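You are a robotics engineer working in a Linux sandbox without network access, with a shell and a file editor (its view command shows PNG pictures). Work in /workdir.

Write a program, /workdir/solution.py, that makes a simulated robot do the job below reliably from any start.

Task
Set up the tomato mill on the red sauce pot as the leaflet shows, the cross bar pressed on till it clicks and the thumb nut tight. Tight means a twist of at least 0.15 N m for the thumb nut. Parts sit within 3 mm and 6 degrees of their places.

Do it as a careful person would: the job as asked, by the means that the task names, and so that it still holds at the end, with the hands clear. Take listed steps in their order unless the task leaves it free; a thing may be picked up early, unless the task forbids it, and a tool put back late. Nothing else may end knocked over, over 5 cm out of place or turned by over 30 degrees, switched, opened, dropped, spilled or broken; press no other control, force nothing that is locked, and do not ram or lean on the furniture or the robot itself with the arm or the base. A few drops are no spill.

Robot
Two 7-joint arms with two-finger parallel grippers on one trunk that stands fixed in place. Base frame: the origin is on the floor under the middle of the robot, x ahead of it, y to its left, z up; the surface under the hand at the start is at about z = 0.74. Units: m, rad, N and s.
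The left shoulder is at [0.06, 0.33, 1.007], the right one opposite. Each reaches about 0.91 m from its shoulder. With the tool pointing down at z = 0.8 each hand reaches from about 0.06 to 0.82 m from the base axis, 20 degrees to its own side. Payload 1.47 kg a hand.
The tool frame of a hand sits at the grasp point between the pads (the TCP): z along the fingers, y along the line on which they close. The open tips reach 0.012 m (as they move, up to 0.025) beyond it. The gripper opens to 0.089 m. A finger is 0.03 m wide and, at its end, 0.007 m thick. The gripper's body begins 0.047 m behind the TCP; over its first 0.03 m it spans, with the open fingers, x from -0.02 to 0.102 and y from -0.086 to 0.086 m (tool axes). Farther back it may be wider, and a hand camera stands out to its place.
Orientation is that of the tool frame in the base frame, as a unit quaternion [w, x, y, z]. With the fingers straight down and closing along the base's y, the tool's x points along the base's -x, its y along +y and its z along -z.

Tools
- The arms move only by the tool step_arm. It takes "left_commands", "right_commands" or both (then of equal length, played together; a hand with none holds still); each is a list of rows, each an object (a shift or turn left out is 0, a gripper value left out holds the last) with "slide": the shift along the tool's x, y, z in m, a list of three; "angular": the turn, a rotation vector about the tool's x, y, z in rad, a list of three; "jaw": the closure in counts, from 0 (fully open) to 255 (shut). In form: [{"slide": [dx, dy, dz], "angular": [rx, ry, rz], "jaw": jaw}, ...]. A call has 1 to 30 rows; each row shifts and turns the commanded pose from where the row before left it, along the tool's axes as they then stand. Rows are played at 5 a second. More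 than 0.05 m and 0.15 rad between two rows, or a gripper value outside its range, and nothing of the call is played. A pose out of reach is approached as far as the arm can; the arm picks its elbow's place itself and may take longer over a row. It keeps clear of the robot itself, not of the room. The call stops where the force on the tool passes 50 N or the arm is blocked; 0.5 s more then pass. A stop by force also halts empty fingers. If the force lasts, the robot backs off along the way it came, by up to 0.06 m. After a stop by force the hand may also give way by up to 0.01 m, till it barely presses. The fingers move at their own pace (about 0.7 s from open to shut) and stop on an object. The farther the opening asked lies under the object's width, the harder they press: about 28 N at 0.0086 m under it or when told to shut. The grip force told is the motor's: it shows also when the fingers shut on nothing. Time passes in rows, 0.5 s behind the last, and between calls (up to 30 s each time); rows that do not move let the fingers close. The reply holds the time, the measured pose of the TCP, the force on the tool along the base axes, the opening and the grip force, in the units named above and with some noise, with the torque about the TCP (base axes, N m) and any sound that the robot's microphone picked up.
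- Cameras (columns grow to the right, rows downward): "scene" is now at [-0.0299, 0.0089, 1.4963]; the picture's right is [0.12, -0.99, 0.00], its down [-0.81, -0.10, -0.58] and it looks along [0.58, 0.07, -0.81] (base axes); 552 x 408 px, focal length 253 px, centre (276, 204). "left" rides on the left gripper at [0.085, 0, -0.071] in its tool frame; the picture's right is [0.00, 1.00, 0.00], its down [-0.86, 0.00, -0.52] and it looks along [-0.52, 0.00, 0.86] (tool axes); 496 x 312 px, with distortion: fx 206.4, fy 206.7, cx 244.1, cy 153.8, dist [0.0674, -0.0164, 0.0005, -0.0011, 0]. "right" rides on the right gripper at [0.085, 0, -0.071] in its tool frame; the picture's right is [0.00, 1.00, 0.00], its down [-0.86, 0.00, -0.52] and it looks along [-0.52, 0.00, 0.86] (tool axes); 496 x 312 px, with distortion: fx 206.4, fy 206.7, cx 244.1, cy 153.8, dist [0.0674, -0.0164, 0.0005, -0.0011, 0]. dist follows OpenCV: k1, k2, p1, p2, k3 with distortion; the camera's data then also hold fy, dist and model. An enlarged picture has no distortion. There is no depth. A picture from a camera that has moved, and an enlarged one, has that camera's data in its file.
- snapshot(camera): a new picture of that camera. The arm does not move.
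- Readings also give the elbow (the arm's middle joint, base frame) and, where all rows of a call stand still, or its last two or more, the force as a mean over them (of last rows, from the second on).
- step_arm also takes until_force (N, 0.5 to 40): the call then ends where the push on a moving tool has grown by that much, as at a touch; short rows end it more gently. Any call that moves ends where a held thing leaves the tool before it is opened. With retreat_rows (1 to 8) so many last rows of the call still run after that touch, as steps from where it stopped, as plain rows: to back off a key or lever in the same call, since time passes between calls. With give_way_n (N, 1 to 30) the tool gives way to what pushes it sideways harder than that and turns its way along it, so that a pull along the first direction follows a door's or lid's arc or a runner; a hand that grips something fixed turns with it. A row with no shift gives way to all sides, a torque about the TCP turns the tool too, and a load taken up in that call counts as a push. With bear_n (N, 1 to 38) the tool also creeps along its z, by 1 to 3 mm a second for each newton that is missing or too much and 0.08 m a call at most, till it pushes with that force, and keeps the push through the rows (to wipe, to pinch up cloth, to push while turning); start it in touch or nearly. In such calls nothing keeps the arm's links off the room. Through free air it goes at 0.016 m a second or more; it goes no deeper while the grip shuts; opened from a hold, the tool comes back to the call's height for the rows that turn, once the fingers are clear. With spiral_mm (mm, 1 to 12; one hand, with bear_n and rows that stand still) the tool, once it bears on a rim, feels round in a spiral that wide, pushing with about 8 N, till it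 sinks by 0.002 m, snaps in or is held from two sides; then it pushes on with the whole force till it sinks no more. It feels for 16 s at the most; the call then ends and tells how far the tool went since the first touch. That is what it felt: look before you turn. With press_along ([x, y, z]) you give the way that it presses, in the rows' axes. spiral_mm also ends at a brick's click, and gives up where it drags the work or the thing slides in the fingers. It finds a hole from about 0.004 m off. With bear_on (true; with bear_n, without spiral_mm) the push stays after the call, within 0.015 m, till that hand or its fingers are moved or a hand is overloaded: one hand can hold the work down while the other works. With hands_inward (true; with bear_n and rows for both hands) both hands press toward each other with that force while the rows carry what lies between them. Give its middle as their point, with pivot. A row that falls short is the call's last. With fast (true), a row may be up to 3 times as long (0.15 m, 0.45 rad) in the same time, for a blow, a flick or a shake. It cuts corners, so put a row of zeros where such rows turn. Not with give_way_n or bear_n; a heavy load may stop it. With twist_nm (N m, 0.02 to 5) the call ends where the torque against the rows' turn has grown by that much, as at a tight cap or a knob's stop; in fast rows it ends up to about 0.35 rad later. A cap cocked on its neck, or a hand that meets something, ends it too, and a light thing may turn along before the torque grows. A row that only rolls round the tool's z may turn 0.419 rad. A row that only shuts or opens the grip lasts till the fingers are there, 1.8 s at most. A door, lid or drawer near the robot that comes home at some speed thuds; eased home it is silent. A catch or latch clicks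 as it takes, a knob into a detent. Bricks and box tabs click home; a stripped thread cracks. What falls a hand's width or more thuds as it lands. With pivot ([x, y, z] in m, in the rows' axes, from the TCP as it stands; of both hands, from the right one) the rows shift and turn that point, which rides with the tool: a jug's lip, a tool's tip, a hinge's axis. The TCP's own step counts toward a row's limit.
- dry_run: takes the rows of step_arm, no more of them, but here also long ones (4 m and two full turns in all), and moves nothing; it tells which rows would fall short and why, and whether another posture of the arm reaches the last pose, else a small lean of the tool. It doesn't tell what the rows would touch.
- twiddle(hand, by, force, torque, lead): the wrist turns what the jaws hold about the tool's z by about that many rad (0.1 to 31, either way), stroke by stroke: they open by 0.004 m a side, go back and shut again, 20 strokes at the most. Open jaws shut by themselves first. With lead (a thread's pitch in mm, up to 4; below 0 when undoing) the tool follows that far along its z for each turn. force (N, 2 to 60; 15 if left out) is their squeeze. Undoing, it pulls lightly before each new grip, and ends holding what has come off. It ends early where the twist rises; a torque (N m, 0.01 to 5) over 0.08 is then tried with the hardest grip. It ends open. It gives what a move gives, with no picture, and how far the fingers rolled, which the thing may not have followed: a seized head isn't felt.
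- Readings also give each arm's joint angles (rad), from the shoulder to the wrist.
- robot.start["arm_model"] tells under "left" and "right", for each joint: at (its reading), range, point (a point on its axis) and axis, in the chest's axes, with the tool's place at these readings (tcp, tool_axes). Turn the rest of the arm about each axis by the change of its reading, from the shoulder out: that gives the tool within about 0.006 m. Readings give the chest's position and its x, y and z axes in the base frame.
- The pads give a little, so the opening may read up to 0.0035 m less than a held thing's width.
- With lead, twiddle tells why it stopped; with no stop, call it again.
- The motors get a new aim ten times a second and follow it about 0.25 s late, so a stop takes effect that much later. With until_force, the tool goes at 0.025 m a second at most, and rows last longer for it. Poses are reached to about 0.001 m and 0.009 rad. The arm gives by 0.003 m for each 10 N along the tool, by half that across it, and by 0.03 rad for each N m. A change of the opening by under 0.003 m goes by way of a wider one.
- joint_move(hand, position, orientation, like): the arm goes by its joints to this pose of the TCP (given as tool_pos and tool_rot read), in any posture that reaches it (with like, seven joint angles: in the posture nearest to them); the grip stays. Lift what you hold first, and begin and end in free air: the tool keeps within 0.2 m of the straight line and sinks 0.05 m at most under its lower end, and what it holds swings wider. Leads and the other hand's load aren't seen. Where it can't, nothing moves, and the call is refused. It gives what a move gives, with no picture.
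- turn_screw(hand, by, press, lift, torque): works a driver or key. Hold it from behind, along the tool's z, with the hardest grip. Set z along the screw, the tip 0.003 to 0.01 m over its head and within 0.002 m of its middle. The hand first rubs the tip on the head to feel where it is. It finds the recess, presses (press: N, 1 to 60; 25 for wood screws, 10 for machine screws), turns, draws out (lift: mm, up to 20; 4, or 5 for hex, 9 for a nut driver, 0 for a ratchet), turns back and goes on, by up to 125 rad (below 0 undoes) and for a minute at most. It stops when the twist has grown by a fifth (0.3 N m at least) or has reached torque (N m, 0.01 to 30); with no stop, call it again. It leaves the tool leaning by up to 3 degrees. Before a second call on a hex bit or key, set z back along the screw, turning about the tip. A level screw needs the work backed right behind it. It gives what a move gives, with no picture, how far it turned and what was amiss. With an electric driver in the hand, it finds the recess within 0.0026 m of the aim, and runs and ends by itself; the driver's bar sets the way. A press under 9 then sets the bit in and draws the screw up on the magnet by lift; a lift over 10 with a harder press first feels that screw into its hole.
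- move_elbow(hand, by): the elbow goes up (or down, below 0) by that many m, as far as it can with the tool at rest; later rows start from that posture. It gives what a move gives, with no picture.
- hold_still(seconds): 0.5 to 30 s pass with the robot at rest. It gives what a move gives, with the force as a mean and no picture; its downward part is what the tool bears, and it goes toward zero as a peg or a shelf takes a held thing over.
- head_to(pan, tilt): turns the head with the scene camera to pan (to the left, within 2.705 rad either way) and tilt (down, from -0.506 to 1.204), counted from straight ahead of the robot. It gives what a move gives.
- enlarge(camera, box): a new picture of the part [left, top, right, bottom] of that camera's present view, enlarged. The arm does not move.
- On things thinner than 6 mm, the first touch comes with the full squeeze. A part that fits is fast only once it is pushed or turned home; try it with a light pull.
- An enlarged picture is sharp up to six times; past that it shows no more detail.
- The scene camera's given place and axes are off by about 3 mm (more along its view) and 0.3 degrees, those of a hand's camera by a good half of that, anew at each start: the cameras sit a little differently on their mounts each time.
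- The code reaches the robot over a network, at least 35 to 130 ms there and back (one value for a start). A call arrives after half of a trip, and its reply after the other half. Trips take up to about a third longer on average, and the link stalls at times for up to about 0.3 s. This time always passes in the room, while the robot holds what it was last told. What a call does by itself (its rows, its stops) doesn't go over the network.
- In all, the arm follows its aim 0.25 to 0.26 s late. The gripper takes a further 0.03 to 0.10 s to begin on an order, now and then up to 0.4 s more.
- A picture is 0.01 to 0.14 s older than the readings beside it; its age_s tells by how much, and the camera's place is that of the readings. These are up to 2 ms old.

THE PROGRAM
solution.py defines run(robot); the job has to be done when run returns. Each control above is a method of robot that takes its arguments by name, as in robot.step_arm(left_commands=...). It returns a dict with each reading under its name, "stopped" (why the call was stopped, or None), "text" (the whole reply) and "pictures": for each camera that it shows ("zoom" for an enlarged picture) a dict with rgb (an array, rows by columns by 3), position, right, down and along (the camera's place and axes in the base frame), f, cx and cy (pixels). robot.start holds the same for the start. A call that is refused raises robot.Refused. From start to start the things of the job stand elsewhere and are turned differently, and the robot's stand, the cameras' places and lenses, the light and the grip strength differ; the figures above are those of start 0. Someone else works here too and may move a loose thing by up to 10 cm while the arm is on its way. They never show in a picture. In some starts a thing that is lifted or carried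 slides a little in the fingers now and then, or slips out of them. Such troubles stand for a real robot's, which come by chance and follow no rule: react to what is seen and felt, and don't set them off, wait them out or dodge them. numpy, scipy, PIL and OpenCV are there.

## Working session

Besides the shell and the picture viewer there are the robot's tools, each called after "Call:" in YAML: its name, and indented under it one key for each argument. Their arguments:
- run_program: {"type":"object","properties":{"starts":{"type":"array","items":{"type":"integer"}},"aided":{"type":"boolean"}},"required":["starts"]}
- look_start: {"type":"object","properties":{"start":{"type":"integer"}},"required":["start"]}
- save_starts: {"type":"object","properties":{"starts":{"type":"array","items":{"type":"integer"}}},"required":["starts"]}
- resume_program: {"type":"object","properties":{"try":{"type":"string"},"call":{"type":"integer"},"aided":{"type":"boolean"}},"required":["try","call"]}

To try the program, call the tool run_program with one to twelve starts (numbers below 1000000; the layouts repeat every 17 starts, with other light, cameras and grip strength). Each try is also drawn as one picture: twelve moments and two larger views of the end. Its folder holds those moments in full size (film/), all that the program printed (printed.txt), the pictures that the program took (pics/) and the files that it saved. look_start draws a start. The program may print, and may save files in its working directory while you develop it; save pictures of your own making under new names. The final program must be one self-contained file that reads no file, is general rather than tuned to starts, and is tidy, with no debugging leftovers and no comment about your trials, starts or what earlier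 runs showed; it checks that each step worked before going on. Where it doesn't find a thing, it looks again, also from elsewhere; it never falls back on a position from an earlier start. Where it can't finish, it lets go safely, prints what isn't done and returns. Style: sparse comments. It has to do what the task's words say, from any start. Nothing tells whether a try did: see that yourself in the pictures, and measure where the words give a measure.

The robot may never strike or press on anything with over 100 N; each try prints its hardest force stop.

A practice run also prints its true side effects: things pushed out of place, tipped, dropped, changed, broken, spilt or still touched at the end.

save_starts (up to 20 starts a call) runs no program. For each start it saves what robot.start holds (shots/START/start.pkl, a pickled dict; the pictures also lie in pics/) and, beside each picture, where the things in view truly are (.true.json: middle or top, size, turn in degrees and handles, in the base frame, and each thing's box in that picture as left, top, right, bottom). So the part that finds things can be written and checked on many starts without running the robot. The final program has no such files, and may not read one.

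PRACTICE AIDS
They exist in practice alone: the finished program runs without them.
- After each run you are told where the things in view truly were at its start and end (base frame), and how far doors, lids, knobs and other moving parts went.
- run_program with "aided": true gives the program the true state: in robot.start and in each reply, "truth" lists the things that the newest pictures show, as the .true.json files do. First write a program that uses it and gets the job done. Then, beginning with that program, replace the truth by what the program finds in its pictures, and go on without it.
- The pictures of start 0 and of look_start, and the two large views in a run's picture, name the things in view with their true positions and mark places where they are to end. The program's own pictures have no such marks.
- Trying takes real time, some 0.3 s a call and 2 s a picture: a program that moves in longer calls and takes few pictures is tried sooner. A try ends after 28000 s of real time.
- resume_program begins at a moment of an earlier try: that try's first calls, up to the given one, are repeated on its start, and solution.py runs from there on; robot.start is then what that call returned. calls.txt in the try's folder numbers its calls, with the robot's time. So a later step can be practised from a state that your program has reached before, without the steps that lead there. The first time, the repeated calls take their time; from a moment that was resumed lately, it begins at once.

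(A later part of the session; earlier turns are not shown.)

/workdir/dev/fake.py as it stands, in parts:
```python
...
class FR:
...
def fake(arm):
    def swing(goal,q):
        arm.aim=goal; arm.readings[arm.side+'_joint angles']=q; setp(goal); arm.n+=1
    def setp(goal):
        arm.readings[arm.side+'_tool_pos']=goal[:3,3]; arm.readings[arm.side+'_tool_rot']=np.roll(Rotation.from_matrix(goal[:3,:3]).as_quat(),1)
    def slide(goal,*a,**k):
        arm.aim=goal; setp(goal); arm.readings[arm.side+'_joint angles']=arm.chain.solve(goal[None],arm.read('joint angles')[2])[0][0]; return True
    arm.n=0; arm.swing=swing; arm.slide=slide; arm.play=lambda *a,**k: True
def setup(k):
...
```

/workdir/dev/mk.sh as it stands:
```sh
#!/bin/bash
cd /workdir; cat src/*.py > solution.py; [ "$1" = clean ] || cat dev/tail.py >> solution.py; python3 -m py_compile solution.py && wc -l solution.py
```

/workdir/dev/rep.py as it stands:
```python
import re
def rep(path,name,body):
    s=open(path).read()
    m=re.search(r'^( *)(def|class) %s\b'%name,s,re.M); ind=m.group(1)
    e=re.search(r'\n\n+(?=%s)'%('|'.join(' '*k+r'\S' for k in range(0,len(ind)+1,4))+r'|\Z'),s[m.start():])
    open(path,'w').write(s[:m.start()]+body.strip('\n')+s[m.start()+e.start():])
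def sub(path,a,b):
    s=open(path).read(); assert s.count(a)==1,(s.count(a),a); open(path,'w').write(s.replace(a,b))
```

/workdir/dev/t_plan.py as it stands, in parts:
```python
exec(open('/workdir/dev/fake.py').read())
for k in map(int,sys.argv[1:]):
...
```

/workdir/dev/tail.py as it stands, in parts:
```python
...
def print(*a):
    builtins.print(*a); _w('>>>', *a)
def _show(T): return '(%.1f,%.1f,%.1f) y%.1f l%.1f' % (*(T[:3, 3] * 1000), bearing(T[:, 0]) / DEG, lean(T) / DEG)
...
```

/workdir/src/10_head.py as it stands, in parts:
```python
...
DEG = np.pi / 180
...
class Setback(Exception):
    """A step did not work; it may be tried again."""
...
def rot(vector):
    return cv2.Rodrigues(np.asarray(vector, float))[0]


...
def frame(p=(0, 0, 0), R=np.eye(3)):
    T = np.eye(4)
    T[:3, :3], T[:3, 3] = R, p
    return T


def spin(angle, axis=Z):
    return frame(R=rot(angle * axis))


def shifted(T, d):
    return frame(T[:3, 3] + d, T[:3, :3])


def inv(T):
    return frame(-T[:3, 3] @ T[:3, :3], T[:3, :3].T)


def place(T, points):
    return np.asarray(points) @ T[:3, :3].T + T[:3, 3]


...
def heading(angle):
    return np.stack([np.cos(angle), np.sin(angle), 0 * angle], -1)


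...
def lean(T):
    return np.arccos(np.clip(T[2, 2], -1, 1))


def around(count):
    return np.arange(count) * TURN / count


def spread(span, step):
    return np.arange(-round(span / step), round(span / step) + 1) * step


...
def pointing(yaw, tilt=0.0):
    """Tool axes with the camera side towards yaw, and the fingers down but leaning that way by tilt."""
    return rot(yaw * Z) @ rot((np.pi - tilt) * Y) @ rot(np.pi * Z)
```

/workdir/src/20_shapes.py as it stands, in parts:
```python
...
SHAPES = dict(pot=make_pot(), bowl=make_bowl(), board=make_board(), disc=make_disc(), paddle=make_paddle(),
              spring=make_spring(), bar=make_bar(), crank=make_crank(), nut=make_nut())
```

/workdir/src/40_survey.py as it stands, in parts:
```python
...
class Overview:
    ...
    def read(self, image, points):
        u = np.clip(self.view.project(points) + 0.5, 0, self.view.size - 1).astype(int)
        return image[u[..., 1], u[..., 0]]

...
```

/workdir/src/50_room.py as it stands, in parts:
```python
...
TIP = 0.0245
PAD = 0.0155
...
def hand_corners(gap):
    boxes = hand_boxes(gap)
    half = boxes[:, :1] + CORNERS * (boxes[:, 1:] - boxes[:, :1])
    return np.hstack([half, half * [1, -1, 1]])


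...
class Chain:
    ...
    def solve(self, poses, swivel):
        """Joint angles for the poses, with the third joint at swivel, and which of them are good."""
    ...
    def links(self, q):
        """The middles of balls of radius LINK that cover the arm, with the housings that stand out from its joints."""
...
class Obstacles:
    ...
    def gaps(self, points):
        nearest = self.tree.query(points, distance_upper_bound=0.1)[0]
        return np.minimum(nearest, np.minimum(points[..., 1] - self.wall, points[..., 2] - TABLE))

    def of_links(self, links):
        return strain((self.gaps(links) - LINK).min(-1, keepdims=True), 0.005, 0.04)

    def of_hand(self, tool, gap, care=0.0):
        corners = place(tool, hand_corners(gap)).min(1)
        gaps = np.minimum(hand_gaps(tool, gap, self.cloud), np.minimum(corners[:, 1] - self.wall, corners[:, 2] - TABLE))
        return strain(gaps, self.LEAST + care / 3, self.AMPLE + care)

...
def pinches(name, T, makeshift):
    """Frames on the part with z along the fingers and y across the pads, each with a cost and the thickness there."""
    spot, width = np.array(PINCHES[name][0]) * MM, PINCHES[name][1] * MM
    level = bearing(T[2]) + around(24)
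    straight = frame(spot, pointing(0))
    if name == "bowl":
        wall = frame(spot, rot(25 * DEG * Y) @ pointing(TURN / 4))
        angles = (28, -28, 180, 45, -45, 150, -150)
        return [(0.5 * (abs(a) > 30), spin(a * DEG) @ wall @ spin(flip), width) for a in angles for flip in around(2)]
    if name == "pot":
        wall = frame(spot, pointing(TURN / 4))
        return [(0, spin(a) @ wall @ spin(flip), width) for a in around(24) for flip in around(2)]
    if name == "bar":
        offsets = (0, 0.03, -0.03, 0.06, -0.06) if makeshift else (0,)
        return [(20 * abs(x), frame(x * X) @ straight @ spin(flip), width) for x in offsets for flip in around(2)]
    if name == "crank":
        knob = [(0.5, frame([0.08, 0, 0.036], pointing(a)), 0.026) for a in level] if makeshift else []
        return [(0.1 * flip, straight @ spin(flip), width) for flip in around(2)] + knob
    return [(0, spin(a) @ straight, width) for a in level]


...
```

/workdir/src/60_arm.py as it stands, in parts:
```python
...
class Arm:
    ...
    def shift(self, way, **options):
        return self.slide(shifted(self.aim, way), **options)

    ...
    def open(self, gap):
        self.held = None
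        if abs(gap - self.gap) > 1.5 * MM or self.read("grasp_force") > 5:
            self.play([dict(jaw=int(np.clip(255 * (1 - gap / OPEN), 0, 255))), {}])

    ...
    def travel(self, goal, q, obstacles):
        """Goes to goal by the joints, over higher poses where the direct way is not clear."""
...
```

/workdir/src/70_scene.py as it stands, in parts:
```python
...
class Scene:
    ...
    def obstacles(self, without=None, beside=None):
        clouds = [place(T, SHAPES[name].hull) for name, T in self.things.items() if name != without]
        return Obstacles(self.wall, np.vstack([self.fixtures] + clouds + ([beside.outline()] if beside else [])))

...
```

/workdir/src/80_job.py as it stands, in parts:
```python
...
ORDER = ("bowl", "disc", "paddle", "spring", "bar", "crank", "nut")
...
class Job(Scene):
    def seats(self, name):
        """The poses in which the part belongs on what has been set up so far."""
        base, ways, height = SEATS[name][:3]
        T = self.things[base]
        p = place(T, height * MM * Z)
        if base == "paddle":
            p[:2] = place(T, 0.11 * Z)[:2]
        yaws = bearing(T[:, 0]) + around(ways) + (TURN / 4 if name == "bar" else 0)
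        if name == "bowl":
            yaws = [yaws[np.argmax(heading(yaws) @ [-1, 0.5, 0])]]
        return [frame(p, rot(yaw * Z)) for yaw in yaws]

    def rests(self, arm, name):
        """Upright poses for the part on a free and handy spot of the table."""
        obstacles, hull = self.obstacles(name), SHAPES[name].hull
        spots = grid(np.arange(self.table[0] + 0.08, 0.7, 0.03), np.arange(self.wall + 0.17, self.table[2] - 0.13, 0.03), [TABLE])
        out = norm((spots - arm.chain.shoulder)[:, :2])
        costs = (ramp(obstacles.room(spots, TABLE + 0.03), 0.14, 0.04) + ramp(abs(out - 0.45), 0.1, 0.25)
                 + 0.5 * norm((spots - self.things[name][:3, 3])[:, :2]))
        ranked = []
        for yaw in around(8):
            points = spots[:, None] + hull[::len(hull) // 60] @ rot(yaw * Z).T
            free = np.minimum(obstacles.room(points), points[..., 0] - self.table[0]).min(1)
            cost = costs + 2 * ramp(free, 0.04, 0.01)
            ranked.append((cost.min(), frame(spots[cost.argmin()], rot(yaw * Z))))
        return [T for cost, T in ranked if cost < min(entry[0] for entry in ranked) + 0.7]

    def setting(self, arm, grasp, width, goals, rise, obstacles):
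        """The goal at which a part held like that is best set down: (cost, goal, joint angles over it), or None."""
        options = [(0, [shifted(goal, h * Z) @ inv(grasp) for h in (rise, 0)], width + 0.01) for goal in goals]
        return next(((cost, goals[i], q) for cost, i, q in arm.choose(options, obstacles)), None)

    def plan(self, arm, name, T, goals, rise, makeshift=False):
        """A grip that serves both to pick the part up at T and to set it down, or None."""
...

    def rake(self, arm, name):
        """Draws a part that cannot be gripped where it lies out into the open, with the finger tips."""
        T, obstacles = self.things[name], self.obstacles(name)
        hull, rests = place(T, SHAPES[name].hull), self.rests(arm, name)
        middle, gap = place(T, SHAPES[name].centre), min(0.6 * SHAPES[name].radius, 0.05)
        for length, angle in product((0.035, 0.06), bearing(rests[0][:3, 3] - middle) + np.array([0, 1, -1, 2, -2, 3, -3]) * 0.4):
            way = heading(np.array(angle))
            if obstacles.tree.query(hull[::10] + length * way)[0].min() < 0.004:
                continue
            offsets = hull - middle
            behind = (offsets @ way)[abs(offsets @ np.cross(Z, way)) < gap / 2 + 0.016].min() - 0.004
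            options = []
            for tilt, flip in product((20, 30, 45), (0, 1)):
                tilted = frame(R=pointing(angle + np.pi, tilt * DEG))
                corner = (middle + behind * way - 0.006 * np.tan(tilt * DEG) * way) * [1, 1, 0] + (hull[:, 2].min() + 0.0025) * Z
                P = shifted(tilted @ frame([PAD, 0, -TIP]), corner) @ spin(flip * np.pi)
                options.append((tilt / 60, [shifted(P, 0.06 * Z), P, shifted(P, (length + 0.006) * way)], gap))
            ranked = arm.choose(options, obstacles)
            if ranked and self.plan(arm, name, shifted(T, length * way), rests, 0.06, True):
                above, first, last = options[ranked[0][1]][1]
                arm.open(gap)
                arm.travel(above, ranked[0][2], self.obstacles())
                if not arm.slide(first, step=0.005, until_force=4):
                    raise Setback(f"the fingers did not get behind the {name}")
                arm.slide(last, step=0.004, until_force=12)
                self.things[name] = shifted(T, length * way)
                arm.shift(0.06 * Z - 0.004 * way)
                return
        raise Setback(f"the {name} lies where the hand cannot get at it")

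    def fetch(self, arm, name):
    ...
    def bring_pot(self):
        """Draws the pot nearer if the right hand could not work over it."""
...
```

```bash
cd /workdir; python3 - <<'E'
exec(open('/workdir/dev/rep.py').read())
p='src/50_room.py'
sub(p,'''    return [(0, spin(a) @ straight, width) for a in level]
''','''    drops = (0, 0.003, 0.006) if name == "spring" and lean(T) > 1 else (0,)
    return [(50 * drop, spin(a) @ frame(-drop * Z) @ straight, width) for a in level for drop in drops]
''')
p='src/80_job.py'
sub(p,'''        return [frame(p, rot(yaw * Z)) for yaw in yaws]
''','''        drops = (0, 0.02) if name == "spring" else (0,)
        return [frame(p + drop * Z, rot(yaw * Z)) for drop in drops for yaw in yaws]
''')
sub(p,'''        options = [(0, [shifted(goal, h * Z) @ inv(grasp) for h in (rise, 0)], width + 0.01) for goal in goals]
''','''        drops = [goal[2, 3] - goals[0][2, 3] for goal in goals]
        options = [(50 * drop, [shifted(goal, h * Z) @ inv(grasp) for h in (rise - drop, 0)], width + 0.01)
                   for goal, drop in zip(goals, drops)]
''')
sub(p,'''        for yaw in around(8):
''','''        for yaw in np.pi + spread(1.2, 0.4) if name == "bowl" else around(8):
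''')
E
cat > /tmp/t.py <<'E'
exec(open('/workdir/dev/fake.py').read())
def upto(j,name):
    j.bring_pot()
    for n in ORDER[:ORDER.index(name)]: j.things[n]=j.seats(n)[0]; j.fitted.append(n)
j=setup(6); upto(j,'bar'); T=j.things['bar']; ob=j.obstacles('bar')
ch=j.right.choose
def choose(o,ob,*a,**k):
    if len(o)==6:
        for c,ps,g in o:
            q,good=j.right.chain.solve(np.array(ps),0); print(np.round(ps[1][:3,3],3),np.round(ps[1][:3,0],1),np.round(ps[1][:3,2],1),good,np.round(ob.of_links(j.right.chain.links(q)),1),[round(float(ob.of_hand(x,g)),1) for x in ps],np.round((place(ps[1],hand_corners(g)).min(1)[:,1]-j.wall)*1000))
        print()
    return ch(o,ob,*a,**k)
j.right.choose=choose
try: j.rake(j.right,'bar')
except Setback as e: print(e)
E
export OMP_NUM_THREADS=1 OPENBLAS_NUM_THREADS=1; python3 /tmp/t.py | head -22; python3 dev/t_plan.py 8 9 11 12
```

```text
[ 0.56  -0.585  0.771] [ 0.4 -0.8  0.3] [ 0.2 -0.3 -0.9] [ True  True  True] [138.7 148.6 119.6] [1009.5, 1009.5, 476.2] [-27. -25. -29. -34. -34. -80. -52.  20.]
[ 0.56  -0.585  0.771] [-0.4  0.8 -0.3] [ 0.2 -0.3 -0.9] [ True  True  True] [138.6 148.6 119.6] [802.3, 802.3, 312.2] [-27. -25. -29. -34. -34.  73.  48. -30.]
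[ 0.558 -0.582  0.771] [ 0.4 -0.8  0.5] [ 0.2 -0.4 -0.9] [ True  True  True] [121.7 126.8   0.5] [938.9, 938.9, 132.0] [-26. -23. -22. -25. -22. -62. -32.  34.]
[ 0.558 -0.582  0.771] [-0.4  0.8 -0.5] [ 0.2 -0.4 -0.9] [ True  True  True] [121.7 126.8   0.5] [752.4, 752.9, 106.2] [-26. -23. -22. -25. -22.  80.  60. -12.]
[ 0.556 -0.577  0.771] [ 0.3 -0.6  0.7] [ 0.3 -0.6 -0.7] [ True  True  True] [0. 0. 0.] [828.7, 828.7, 102.7] [-23. -19. -11. -12.  -4. -31.   0.  53.]
[ 0.556 -0.577  0.771] [-0.3  0.6 -0.7] [ 0.3 -0.6 -0.7] [ True  True  True] [0. 0. 0.] [587.6, 806.5, 221.7] [-23. -19. -11. -12.  -4.  84.  75.  15.]

[ 0.601 -0.594  0.771] [ 0.7 -0.6  0.3] [ 0.3 -0.2 -0.9] [ True  True  True] [152.5 160.  143.3] [1218.9, 1218.9, 929.0] [-40. -43. -53. -65. -55. -73. -53.  -4.]
[ 0.601 -0.594  0.771] [-0.7  0.6 -0.3] [ 0.3 -0.2 -0.9] [ True  True  True] [152.5 160.  143.3] [918.4, 918.4, 763.3] [-40. -43. -53. -65. -55.  37.  18. -39.]
[ 0.598 -0.592  0.771] [ 0.7 -0.5  0.5] [ 0.4 -0.3 -0.9] [ True  True  True] [158.9 172.6 147.4] [1060.3, 1060.3, 878.6] [-40. -41. -48. -58. -46. -60. -38.   6.]
[ 0.598 -0.592  0.771] [-0.7  0.5 -0.5] [ 0.4 -0.3 -0.9] [ True  True  True] [158.9 172.6 147.4] [882.8, 882.8, 829.6] [-40. -41. -48. -58. -46.  41.  27. -27.]
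[ 0.595 -0.589  0.771] [ 0.5 -0.4  0.7] [ 0.5 -0.4 -0.7] [ True  True  True] [108.5 102.    0. ] [980.9, 980.9, 705.4] [-38. -39. -40. -49. -33. -38. -16.  20.]
[ 0.595 -0.589  0.771] [-0.5  0.4 -0.7] [ 0.5 -0.4 -0.7] [ True  True  True] [108.5 102.    0. ] [829.2, 945.8, 809.4] [-38. -39. -40. -49. -33.  44.  38.  -7.]

[ 0.54  -0.571  0.771] [ 0.1 -0.9  0.3] [ 0.  -0.3 -0.9] [ True  True  True] [117.  124.8   0.4] [527.0, 527.0, 133.3] [ -2.   4.   5.   8.  -2. -68. -36.  47.]
[ 0.54  -0.571  0.771] [-0.1  0.9 -0.3] [ 0.  -0.3 -0.9] [ True  True  True] [117.  124.7   0.4] [326.8, 326.8, 0.0] [ -2.   4.   5.   8.  -2. 105.  76.  -9.]
[ 0.539 -0.567  0.771] [ 0.1 -0.9  0.5] [ 0.  -0.5 -0.9] [ True  True  True] [0.3 0.5 0. ] [374.2, 374.2, 111.6] [ -1.   6.  14.  19.  12. -47. -13.  63.]
[ 0.539 -0.567  0.771] [-0.1  0.9 -0.5] [ 0.  -0.5 -0.9] [ True  True  True] [0.3 0.5 0. ] [103.7, 103.7, 0.1] [ -1.   6.  14.  19.  12. 112.  90.  11.]
[ 0.539 -0.562  0.771] [ 0.1 -0.7  0.7] [ 0.1 -0.7 -0.7] [ True  True  True] [0. 0. 0.] [118.5, 118.5, 0.9] [  2.  10.  26.  34.  32. -13.  22.  84.]
[ 0.539 -0.562  0.771] [-0.1  0.7 -0.7] [ 0.1 -0.7 -0.7] [ True  True  True] [0. 0. 0.] [0.6, 117.3, 117.6] [  2.  10.  26.  34.  32. 117. 107.  42.]

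[ 0.657 -0.577  0.771] [ 0.9 -0.3  0.3] [ 0.3 -0.1 -0.9] [ True  True  True] [143.2 140.3 123.8] [1068.9, 1068.9, 884.0] [-21. -27. -42. -59. -40. -28. -19.  -0.]
L8 pot [0. 0.] | bow t25/25 c0.1 | dis t0/0 c0.4 | pad t0/0 c0.1 | spr t45/45 c0.9 | bar t0/0 c0.1 | cra relay(t15->[ 0.41 -0.32]) t0/0 c0.1 | nut t0/0 c0.1 | post 120 q7 -0.0
L9 pot [0. 0.] | bow relay(t25->[0.57 0.16]) t25/25 c0.1 | dis t0/0 c0.4 | pad t15/15 c0.1 | spr t15/15 c0.6 (5s) | bar t0/0 c0.1 | cra t0/0 c0.1 | nut t30/30 c0.1 | post 120 q7 -0.0
L11 pot [0. 0.] | bow t25/25 c0.1 | dis t0/0 c0.4 | pad t15/15 c0.1 | spr t60/30 c0.1 | bar relay(t15->[ 0.41 -0.22]) t0/0 c0.1 | cra t0/0 c0.1 | nut t0/0 c0.1 | post 120 q7 0.0
L12 pot [-140.  -40.] | bow t25/25 c0.1 | dis t0/0 c0.4 | pad t28/45 c0.1 | spr t45/45 c0.6 | bar t0/0 c0.1 | cra t0/0 c0.1 | nut t15/15 c0.1 | post 120 q7 -0.0
```

```bash
cd /workdir; python3 - <<'E'
exec(open('/workdir/dev/rep.py').read())
rep('src/80_job.py','rake','''
    def rake(self, arm, name):
        """Draws a part that cannot be gripped where it lies out into the open, with the finger tips."""
        T, obstacles, rests = self.things[name], self.obstacles(name), self.rests(arm, name)
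        hull, middle = place(T, SHAPES[name].hull), place(T, SHAPES[name].centre) * [1, 1, 0]
        level, gap = hull[:, 2].min() + 0.0025, min(0.3 * SHAPES[name].radius, 0.03)
        options, moves = [], []
        for length, angle in product((0.035, 0.06), around(24)):
            way = heading(angle)
            if way @ (rests[0][:3, 3] - T[:3, 3]) < 0 or obstacles.gaps(hull[::10] + length * way + 0.005 * Z).min() < 0.004:
                continue
            met = hull[abs((hull - middle) @ np.cross(Z, way)) < gap / 2 + 0.01]
            for tilt, flip in product(np.array([20, 30, 45]) * DEG, around(2)):
                behind = ((met - middle) @ way - (met[:, 2] - level).clip(0) * np.tan(tilt)).min() - 0.0025
                P = frame(middle + behind * way + level * Z, pointing(angle + np.pi, tilt)) @ frame([PAD, 0, -TIP]) @ spin(flip)
                options.append((tilt + 10 * length, [shifted(P, 0.06 * Z), P, shifted(P, (length + 0.003) * way)], gap))
                moves.append(length * way)
        for _, i, q in arm.choose(options, obstacles, 6):
            if self.plan(arm, name, shifted(T, moves[i]), rests, 0.06, True):
                above, first, last = options[i][1]
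                arm.open(gap)
                arm.travel(above, q, self.obstacles())
                if not arm.slide(first, step=0.005, until_force=4):
                    raise Setback(f"the fingers did not get behind the {name}")
                arm.slide(last, step=0.004, until_force=12)
                self.things[name] = shifted(T, moves[i])
                arm.shift(0.05 * Z)
                return
        raise Setback(f"the {name} lies where the hand cannot get at it")
''')
E
export OMP_NUM_THREADS=1 OPENBLAS_NUM_THREADS=1; python3 dev/t_plan.py 6; dev/mk.sh
```

```text
L6 pot [0. 0.] | bow t25/25 c0.1 | dis t0/0 c0.4 | pad t0/0 c0.1 | spr t15/15 c0.6 | bar rake relay(t15->[ 0.47 -0.27]) t0/0 c0.1 (4s) | cra t0/0 c0.1 | nut t0/0 c0.1 | post 120 q7 -0.0
1686 solution.py
```

Call:
run_program:
  starts: [36,51,50]
  aided: true

```text
start 36: the program ran to its end; ended at 141 s after 66 calls; force stops 0; side effects: none; picture: runs/025_start36/film.png
truly, at the start (base frame, m): sauce pot middle [0.61, 0.08, 0.79], turned 0.0 degrees; mill bowl middle [0.629, 0.387, 0.788], turned -48.0 degrees; sieve disc middle [0.551, -0.104, 0.751], turned 21.0 degrees; mill paddle middle [0.654, -0.38, 0.8], turned -128.0 degrees; coil spring middle [0.781, -0.213, 0.757], turned -88.0 degrees; mill crank middle [0.5, -0.256, 0.765], turned 111.0 degrees; cross bar middle [0.49, -0.361, 0.744], turned 0.0 degrees; thumb nut middle [0.585, -0.257, 0.75], turned 55.0 degrees; drying board middle [0.685, -0.185, 0.754], turned -90.0 degrees
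truly, at the end (base frame, m): sauce pot middle [0.61, 0.08, 0.79], turned 0.0 degrees; mill bowl middle [0.629, 0.387, 0.788], turned -48.0 degrees; sieve disc middle [0.551, -0.104, 0.751], turned 21.0 degrees; mill paddle middle [0.654, -0.38, 0.8], turned -128.0 degrees; coil spring middle [0.781, -0.213, 0.757], turned -88.0 degrees; mill crank middle [0.5, -0.256, 0.765], turned 111.0 degrees; cross bar middle [0.49, -0.361, 0.744], turned 0.0 degrees; thumb nut middle [0.585, -0.257, 0.75], turned 55.0 degrees; drying board middle [0.685, -0.185, 0.754], turned -90.0 degrees; tomato mill leaflet middle [0.936, 0.013, 0.873], turned -88.0 degrees
setback: the hand met something on its way to the pot
setback: the hand met something on its way to the pot
setback: the hand met something on its way to the pot
setback: the hand met something on its way to the pot
setback: the hand met something on its way to the pot
Not done: fit the bowl, fit the disc, fit the paddle, fit the spring, fit the bar, fit the crank, fit the nut, tighten the nut, centre the mill

start 51: the program ran to its end; ended at 383 s after 297 calls; force stops 0; side effects: none; picture: runs/025_start51/film.png
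truly, at the start (base frame, m): sauce pot middle [0.592, 0.063, 0.79], turned -6.0 degrees; mill bowl middle [0.451, 0.38, 0.788], turned 61.0 degrees; sieve disc middle [0.363, -0.13, 0.751], turned 104.0 degrees; mill paddle middle [0.557, -0.391, 0.8], turned 154.0 degrees; coil spring middle [0.693, -0.247, 0.757], turned 87.0 degrees; mill crank middle [0.332, -0.242, 0.765], turned -6.0 degrees; cross bar middle [0.402, -0.346, 0.744], turned 26.0 degrees; thumb nut middle [0.55, -0.226, 0.75], turned 13.0 degrees; drying board middle [0.635, -0.185, 0.754], turned -90.0 degrees
truly, at the end (base frame, m): sauce pot middle [0.592, 0.063, 0.79], turned -6.0 degrees; mill bowl middle [0.544, 0.066, 0.852], turned 82.0 degrees; sieve disc middle [0.363, -0.13, 0.751], turned 104.0 degrees; mill paddle middle [0.557, -0.391, 0.8], turned 154.0 degrees; coil spring middle [0.693, -0.247, 0.757], turned 87.0 degrees; mill crank middle [0.332, -0.242, 0.765], turned -6.0 degrees; cross bar middle [0.402, -0.346, 0.744], turned 26.0 degrees; thumb nut middle [0.55, -0.226, 0.75], turned 13.0 degrees
setback: the pot is not where it was expected
the pot is not where it was expected: looking further
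the pot is not where it was expected: looking further
the pot is not where it was expected: looking further
the pot is not where it was expected: looking further
the pot is not where it was expected: looking further
the pot is not where it was expected: looking further
setback: the pot is nowhere to be seen
the pot is not where it was expected: looking further
the pot is not where it was expected: looking further
the pot is not where it was expected: looking further
the pot is not where it was expected: looking further
setback: the pot is nowhere to be seen
the pot is not where it was expected: looking further
the bowl is not where it was expected: looking further
the bowl is not where it was expected: looking further
the left arm did not get where it was sent: looking further
setback: the bowl is nowhere to be seen
the pot is not where it was expected: looking further
the pot is not where it was expected: looking further
the pot is not where it was expected: looking further
the pot is not where it was expected: looking further
the pot is not where it was expected: looking further
setback: the pot is nowhere to be seen
Not done: fit the bowl, fit the disc, fit the paddle, fit the spring, fit the bar, fit the crank, fit the nut, tighten the nut, centre the mill

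start 50: the program ran to its end; ended at 448 s after 328 calls; force stops 0; side effects: none; picture: runs/025_start50/film.png
truly, at the start (base frame, m): sauce pot middle [0.533, 0.078, 0.79], turned -4.0 degrees; mill bowl middle [0.533, 0.378, 0.788], turned -72.0 degrees; sieve disc middle [0.438, -0.149, 0.751], turned 51.0 degrees; mill paddle middle [0.714, -0.351, 0.801], turned -6.0 degrees; coil spring middle [0.495, -0.42, 0.765], turned 32.0 degrees; mill crank middle [0.411, -0.292, 0.765], turned -136.0 degrees; cross bar middle [0.436, -0.408, 0.744], turned -14.0 degrees; thumb nut middle [0.639, -0.481, 0.75], turned 21.0 degrees; tomato mill leaflet middle [0.861, 0.075, 0.873], turned -90.0 degrees
truly, at the end (base frame, m): sauce pot middle [0.533, 0.078, 0.79], turned -4.0 degrees; mill bowl middle [0.486, 0.078, 0.852], turned 85.0 degrees; sieve disc middle [0.438, -0.149, 0.751], turned 51.0 degrees; mill paddle middle [0.714, -0.351, 0.801], turned -6.0 degrees; coil spring middle [0.495, -0.42, 0.765], turned 32.0 degrees; mill crank middle [0.411, -0.292, 0.765], turned -136.0 degrees; cross bar middle [0.436, -0.408, 0.744], turned -14.0 degrees; thumb nut middle [0.639, -0.481, 0.75], turned 21.0 degrees
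setback: the bowl does not sit in its place
the pot is not where it was expected: looking further
the pot is not where it was expected: looking further
the pot is not where it was expected: looking further
the pot is not where it was expected: looking further
the pot is not where it was expected: looking further
the pot is not where it was expected: looking further
the pot is not where it was expected: looking further
the pot is not where it was expected: looking further
setback: the pot is nowhere to be seen
the pot is not where it was expected: looking further
the pot is not where it was expected: looking further
the bowl is not where it was expected: looking further
the bowl is not where it was expected: looking further
the bowl is not where it was expected: looking further
the bowl is not where it was expected: looking further
setback: the bowl is nowhere to be seen
the pot is not where it was expected: looking further
the pot is not where it was expected: looking further
the pot is not where it was expected: looking further
the pot is not where it was expected: looking further
the pot is not where it was expected: looking further
setback: the pot is nowhere to be seen
the pot is not where it was expected: looking further
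the pot is not where it was expected: looking further
the pot is not where it was expected: looking further
the pot is not where it was expected: looking further
the pot is not where it was expected: looking further
setback: the pot is nowhere to be seen
Not done: fit the bowl, fit the disc, fit the paddle, fit the spring, fit the bar, fit the crank, fit the nut, tighten the nut, centre the mill
```

```bash
cd /workdir; sed -i "s/    builtins.print(\*a); _w('>>>', \*a)/    _w('>>>', *a)\n    if str(a[0]).startswith(('Not done', 'The mill')): builtins.print(str(a)[:40])/" dev/tail.py; head -32 runs/025_start36/log.txt | cut -c1-200; echo; grep -v '^    #' runs/025_start51/log.txt | sed -n '11,34p' | cut -c1-200; grep -A28 -e '-- insert' runs/025_start50/log.txt | cut -c1-170| head -32
```

```text
    #1 joint_move l t3.8 p[299.5, 420.1, 1280.2] F[-0.1, 0.6, 0.0] M[0.01, -0.06, 0.01] gap 88.8 q3 0.01 
    #2 joint_move r t7.6 p[300.4, -310.1, 1300.3] F[-0.4, 0.4, 0.4] M[-0.01, 0.0, 0.0] gap 89.0 q3 0.01 
    #3 head_to r t8.8 p[300.1, -310.2, 1300.5] F[0.9, 0.6, -0.6] M[0.01, 0.0, -0.01] gap 89.0 q3 0.01 
8 SURVEY [ 0.15  -0.479  0.639] cpu19 
      pot (605.8,79.8,740.0) y178.1 l0.0 ERR(-3.8,-0.3,0.0) dy-1.9 tilt0 
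      bowl (584.3,351.4,739.8) y41.9 l0.0 ERR(-4.6,0.5,0.0) dy-0.1 tilt0 
      board (680.0,-185.2,740.0) y-89.8 l0.0  
      disc (546.6,-104.7,740.0) y-0.2 l0.1 ERR(-4.3,-0.7,-0.1) dy0.0 tilt0 
      paddle (649.9,-380.4,740.0) y-125.5 l0.4 ERR(-4.3,-0.1,-0.1) dy2.5 tilt0 
      bar (487.0,-362.2,740.0) y0.2 l0.2 ERR(-3.0,-1.2,-0.3) dy0.2 tilt0 
      crank (511.0,-294.6,740.0) y110.7 l0.1 ERR(-3.7,-0.3,-0.1) dy-0.3 tilt0 
      nut (580.7,-257.9,740.0) y-6.8 l0.0 ERR(-4.3,-0.9,-0.0) dy0.0 tilt0 
      spring (775.7,-213.1,740.2) y1.0 l0.0 ERR(-5.2,-0.1,0.0) dy0.0 tilt0
8 -- install bowl call 12
    #13 joint_move l t31.1 p[597.2, 381.8, 961.5] F[0.1, 0.0, -0.1] M[0.01, 0.03, -0.02] gap 88.8 q3 0.08 
    #15 joint_move l t33.8 p[564.6, 415.5, 951.2] F[-0.3, -0.2, 0.5] M[0.01, 0.04, -0.02] gap 88.8 q3 0.05 
    #17 joint_move l t38.2 p[566.9, 347.8, 949.2] F[-0.2, -0.7, -0.4] M[0.01, 0.03, 0.02] gap 88.8 q3 0.00 
    #19 joint_move l t40.8 p[551.3, 345.3, 941.9] F[-0.9, -0.1, 0.4] M[0.02, -0.05, 0.02] gap 88.8 q3 0.01 
41 MATCH#0 bowl ok [0.84 0.74 0.75 0.68] (590.0,353.1,739.8) y41.9 l0.1 ERR(1.1,2.2,-0.1) dy-0.1 tilt0 cpu5 [ 2.1 -0.3  4.5  0.8  2.  -1.1]
41 -- bring_pot call 20
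    #21 joint_move l t48.7 p[595.4, 107.1, 979.5] F[-0.8, 0.1, -0.3] M[-0.01, 0.01, -0.02] gap 88.8 q3 0.01 
    #23 joint_move l t51.7 p[559.0, 115.5, 972.3] F[-0.4, -0.5, -0.7] M[0.03, -0.01, 0.02] gap 88.8 q3 0.12 
52 MATCH#1 pot ok [0.77 0.58] (609.8,80.7,739.9) y179.9 l0.0 ERR(0.2,0.6,-0.2) dy-0.1 tilt0 cpu2 
    #25 step_arm l t55.9 p[559.2, 115.2, 971.8] F[-0.1, -0.1, 1.0] M[-0.03, 0.0, -0.02] gap 21.8 q3 0.12 
    #26 joint_move l t58.6 p[525.4, 58.0, 905.0] F[-0.2, 0.3, -0.8] M[0.0, 0.02, 0.0] gap 21.8 q3 0.03 
    #28 step_arm l t59.7 p[525.3, 58.2, 905.2] F[0.4, -0.1, 0.6] M[0.03, -0.01, 0.0] gap 21.8 q3 0.03 
    #29 step_arm l t63.4 p[524.6, 58.7, 841.5] F[-0.5, 0.5, 0.0] M[0.01, 0.02, 0.02] gap 22.0 q3 0.03 ["stopped in row 16 (left hand): the force on the tool changed by as much as was asked; the comman
63 GRASP#2 pot the hand met something on its way to the pot [0.79 0.54 0.46] (609.7,80.7,739.8) y179.7 l0.0 ERR(0.1,0.6,-0.3) dy-0.3 tilt0 gap 22.0
63 >>> setback: the hand met something on its way to the pot
63 -- back_off call 29
    #30 step_arm l t67.6 p[523.9, 58.6, 970.3] F[0.9, -0.2, 0.6] M[0.02, 0.02, 0.01] gap 21.5 q3 0.05 
68 -- install bowl call 30

9 -- install bowl call 11
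43 MATCH#0 bowl ok [0.81 0.64 0.71 0.67] (496.9,356.4,740.3) y151.1 l0.2 ERR(-1.5,2.6,0.3) dy0.1 tilt0 cpu4 [ 1.1 -1.8  3.7 -1.  -0.6 -0.9]
43 -- bring_pot call 19
52 MATCH#1 pot ok [0.56 0.61] (592.6,64.4,740.1) y172.4 l0.0 ERR(1.0,1.2,0.0) dy-1.6 tilt0 cpu2 
60 MATCH#2 bowl ok [0.81 0.82] (496.6,356.5,740.1) y151.1 l0.2 ERR(-1.8,2.8,0.1) dy0.1 tilt0 cpu2 
60 PLAN bowl  tilt 25 pitch 25 yaw 33 gap 18 q [-0.53 -0.12  0.    2.5   0.61  0.84 -0.38] cpu0
71 GRASP#3 bowl ok [0.81 0.82 0.62] (496.6,356.6,740.1) y151.1 l0.2 ERR(-1.8,2.8,0.1) dy0.1 tilt0 gap 4.4
73 HAND#4 bowl ok [0.25, 0.35, 0.4, 0.34] d [1.1 0.  3.1] [ 2.1 -1.2 -1.4] (497.5,357.6,763.5) y152.0 l2.3 ERR(0.4,-0.4,3.0) dy-0.0 tilt2 cpu1
73 -- put_on bowl call 35
78 BASE#5 pot ok [0.49] (593.1,63.4,740.2) y172.4 l0.1 ERR(1.5,0.1,0.0) dy-1.6 tilt0 gap 4.4
78 HAND#6 bowl ok [0.43, 0.38, 0.44, 0.43] d [-0.1 -0.2  0.2] [0.3 1.  0.5] (593.1,65.4,868.1) y172.5 l1.1 ERR(1.5,1.1,1.1) dy0.5 tilt2 cpu2
83 HAND#7 bowl ok [0.45, 0.42, 0.44, 0.44] d [0.1 0.  0. ] [0.1 0.2 0.1] (592.9,65.4,818.2) y172.4 l0.1 ERR(1.4,-0.2,-0.7) dy0.4 tilt1 cpu2
86 -- insert call 43
104 MATCH#8 bowl ok [0.84 0.76] (596.0,59.4,804.7) y171.9 l0.4 ERR(-1.7,1.1,0.6) dy-0.1 tilt0 cpu1 
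104 MATCH#9 pot FAIL [0.08 0.04] (583.5,68.8,746.1) y173.9 l0.0 ERR(-8.1,5.6,6.0) dy-0.1 tilt0 cpu0 
104 >>> setback: the pot is not where it was expected
104 -- back_off call 61
104 -- install bowl call 61
104 -- bring_pot call 61
109 MATCH#10 pot FAIL [0.02 0.19] (576.0,41.4,740.0) y-11.4 l0.0 ERR(-16.3,-21.4,-0.0) dy-5.4 tilt0 cpu2 
109 >>> the pot is not where it was expected: looking further
114 SIGHT#11 pot ['(591.7,65.0,740.0) y-155.0 l0.0ERR(0.1,2.1,-0.0) dy31.0 tilt0'] cpu1
123 MATCH#12 pot FAIL [0.01 0.25] (572.0,44.0,740.0) y-122.2 l0.0 ERR(-19.6,-18.7,-0.0) dy63.8 tilt0 cpu2 
123 >>> the pot is not where it was expected: looking further
92 -- insert call 45
    #46 step_arm l t93.7 p[455.6, 127.9, 891.9] F[-0.1, -0.1, -3.6] M[0.17, 0.19, 0.0] gap 4.8 q3 -0.13 
    #47 step_arm l t94.9 p[454.7, 127.8, 892.5] F[0.5, -0.3, -4.0] M[0.2, 0.16, 0.0] gap 4.8 q3 -0.13 
    #48 step_arm l t95.7 p[455.3, 128.2, 890.7] F[0.8, 0.7, -3.7] M[0.2, 0.17, 0.0] gap 4.8 q3 -0.13 
    #49 step_arm l t96.5 p[455.4, 127.6, 888.6] F[0.3, -0.1, -4.8] M[0.22, 0.16, 0.01] gap 4.8 q3 -0.13 
    #50 step_arm l t97.4 p[454.5, 128.0, 885.8] F[-0.4, 0.0, -4.6] M[0.17, 0.17, 0.07] gap 4.8 q3 -0.14 
    #51 step_arm l t98.2 p[455.0, 126.8, 883.3] F[-0.7, 0.1, -4.3] M[0.2, 0.16, -0.04] gap 4.8 q3 -0.14 
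    #52 step_arm l t99.1 p[453.9, 127.2, 881.4] F[0.1, 0.2, -4.3] M[0.2, 0.2, 0.0] gap 4.8 q3 -0.14 
    #53 step_arm l t100.6 p[453.7, 126.4, 879.2] F[0.8, 0.3, -4.1] M[0.21, 0.18, 0.0] gap 4.8 q3 -0.15 
    #54 step_arm l t101.4 p[454.4, 126.9, 877.9] F[0.2, -0.6, -3.4] M[0.19, 0.14, 0.01] gap 4.8 q3 -0.15 
    #55 step_arm l t102.8 p[454.4, 127.0, 877.9] F[0.6, 0.1, 0.1] M[0.01, -0.05, -0.01] gap 16.1 q3 -0.15 
    #56 step_arm l t105.6 p[454.6, 127.0, 943.7] F[0.4, -0.5, 0.2] M[0.03, -0.02, 0.04] gap 16.1 q3 -0.08 
    #57 joint_move l t107.7 p[528.8, 107.2, 1064.1] F[-0.4, 0.5, 0.1] M[-0.03, -0.04, 0.02] gap 16.1 q3 -0.05 
    #60 joint_move l t110.7 p[482.7, 116.4, 1054.9] F[0.3, -0.6, -0.5] M[-0.02, -0.02, -0.03] gap 16.1 q3 -0.04 
111 MATCH#8 bowl ok [0.82 0.72] (538.0,74.9,804.7) y175.3 l0.2 ERR(-1.9,1.6,0.8) dy0.3 tilt0 cpu1 
111 MATCH#9 pot ok [0.27 0.39] (535.8,80.9,740.0) y174.3 l0.1 ERR(3.1,2.7,-0.1) dy-1.7 tilt0 cpu0 
111 >>> setback: the bowl does not sit in its place
111 -- back_off call 62
111 -- install bowl call 62
111 -- bring_pot call 62
    #63 joint_move l t113.8 p[515.1, 105.4, 979.4] F[0.1, -0.1, 0.7] M[-0.01, -0.03, 0.01] gap 16.1 q3 0.03 
    #65 joint_move l t116.6 p[542.6, 133.0, 973.3] F[-0.1, -0.2, -0.1] M[0.0, 0.01, -0.01] gap 16.1 q3 0.01 
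117 MATCH#10 pot FAIL [0.08 0.17] (513.5,83.6,740.0) y179.9 l0.0 ERR(-19.1,5.5,-0.0) dy3.9 tilt0 cpu2 
117 >>> the pot is not where it was expected: looking further
    #67 joint_move l t121.4 p[300.0, 420.0, 1280.2] F[-0.5, -0.3, 0.1] M[-0.02, -0.03, 0.0] gap 16.1 q3 0.00 
    #68 head_to r t122.5 p[300.4, -309.8, 1299.4] F[-0.1, -0.6, -0.2] M[-0.02, 0.0, 0.0] gap 88.8 q3 0.00 
121 SIGHT#11 pot ['(540.4,82.4,740.0) y-163.1 l0.0ERR(7.8,4.4,-0.0) dy20.9 tilt0'] cpu1
121 REFUSED joint_move it found no way there; nothing moved
    #79 step_arm l t130.9 p[514.6, 95.6, 979.0] F[-0.2, 0.2, -0.8] M[0.0, 0.01, 0.01] gap 16.1 q3 0.53 
```

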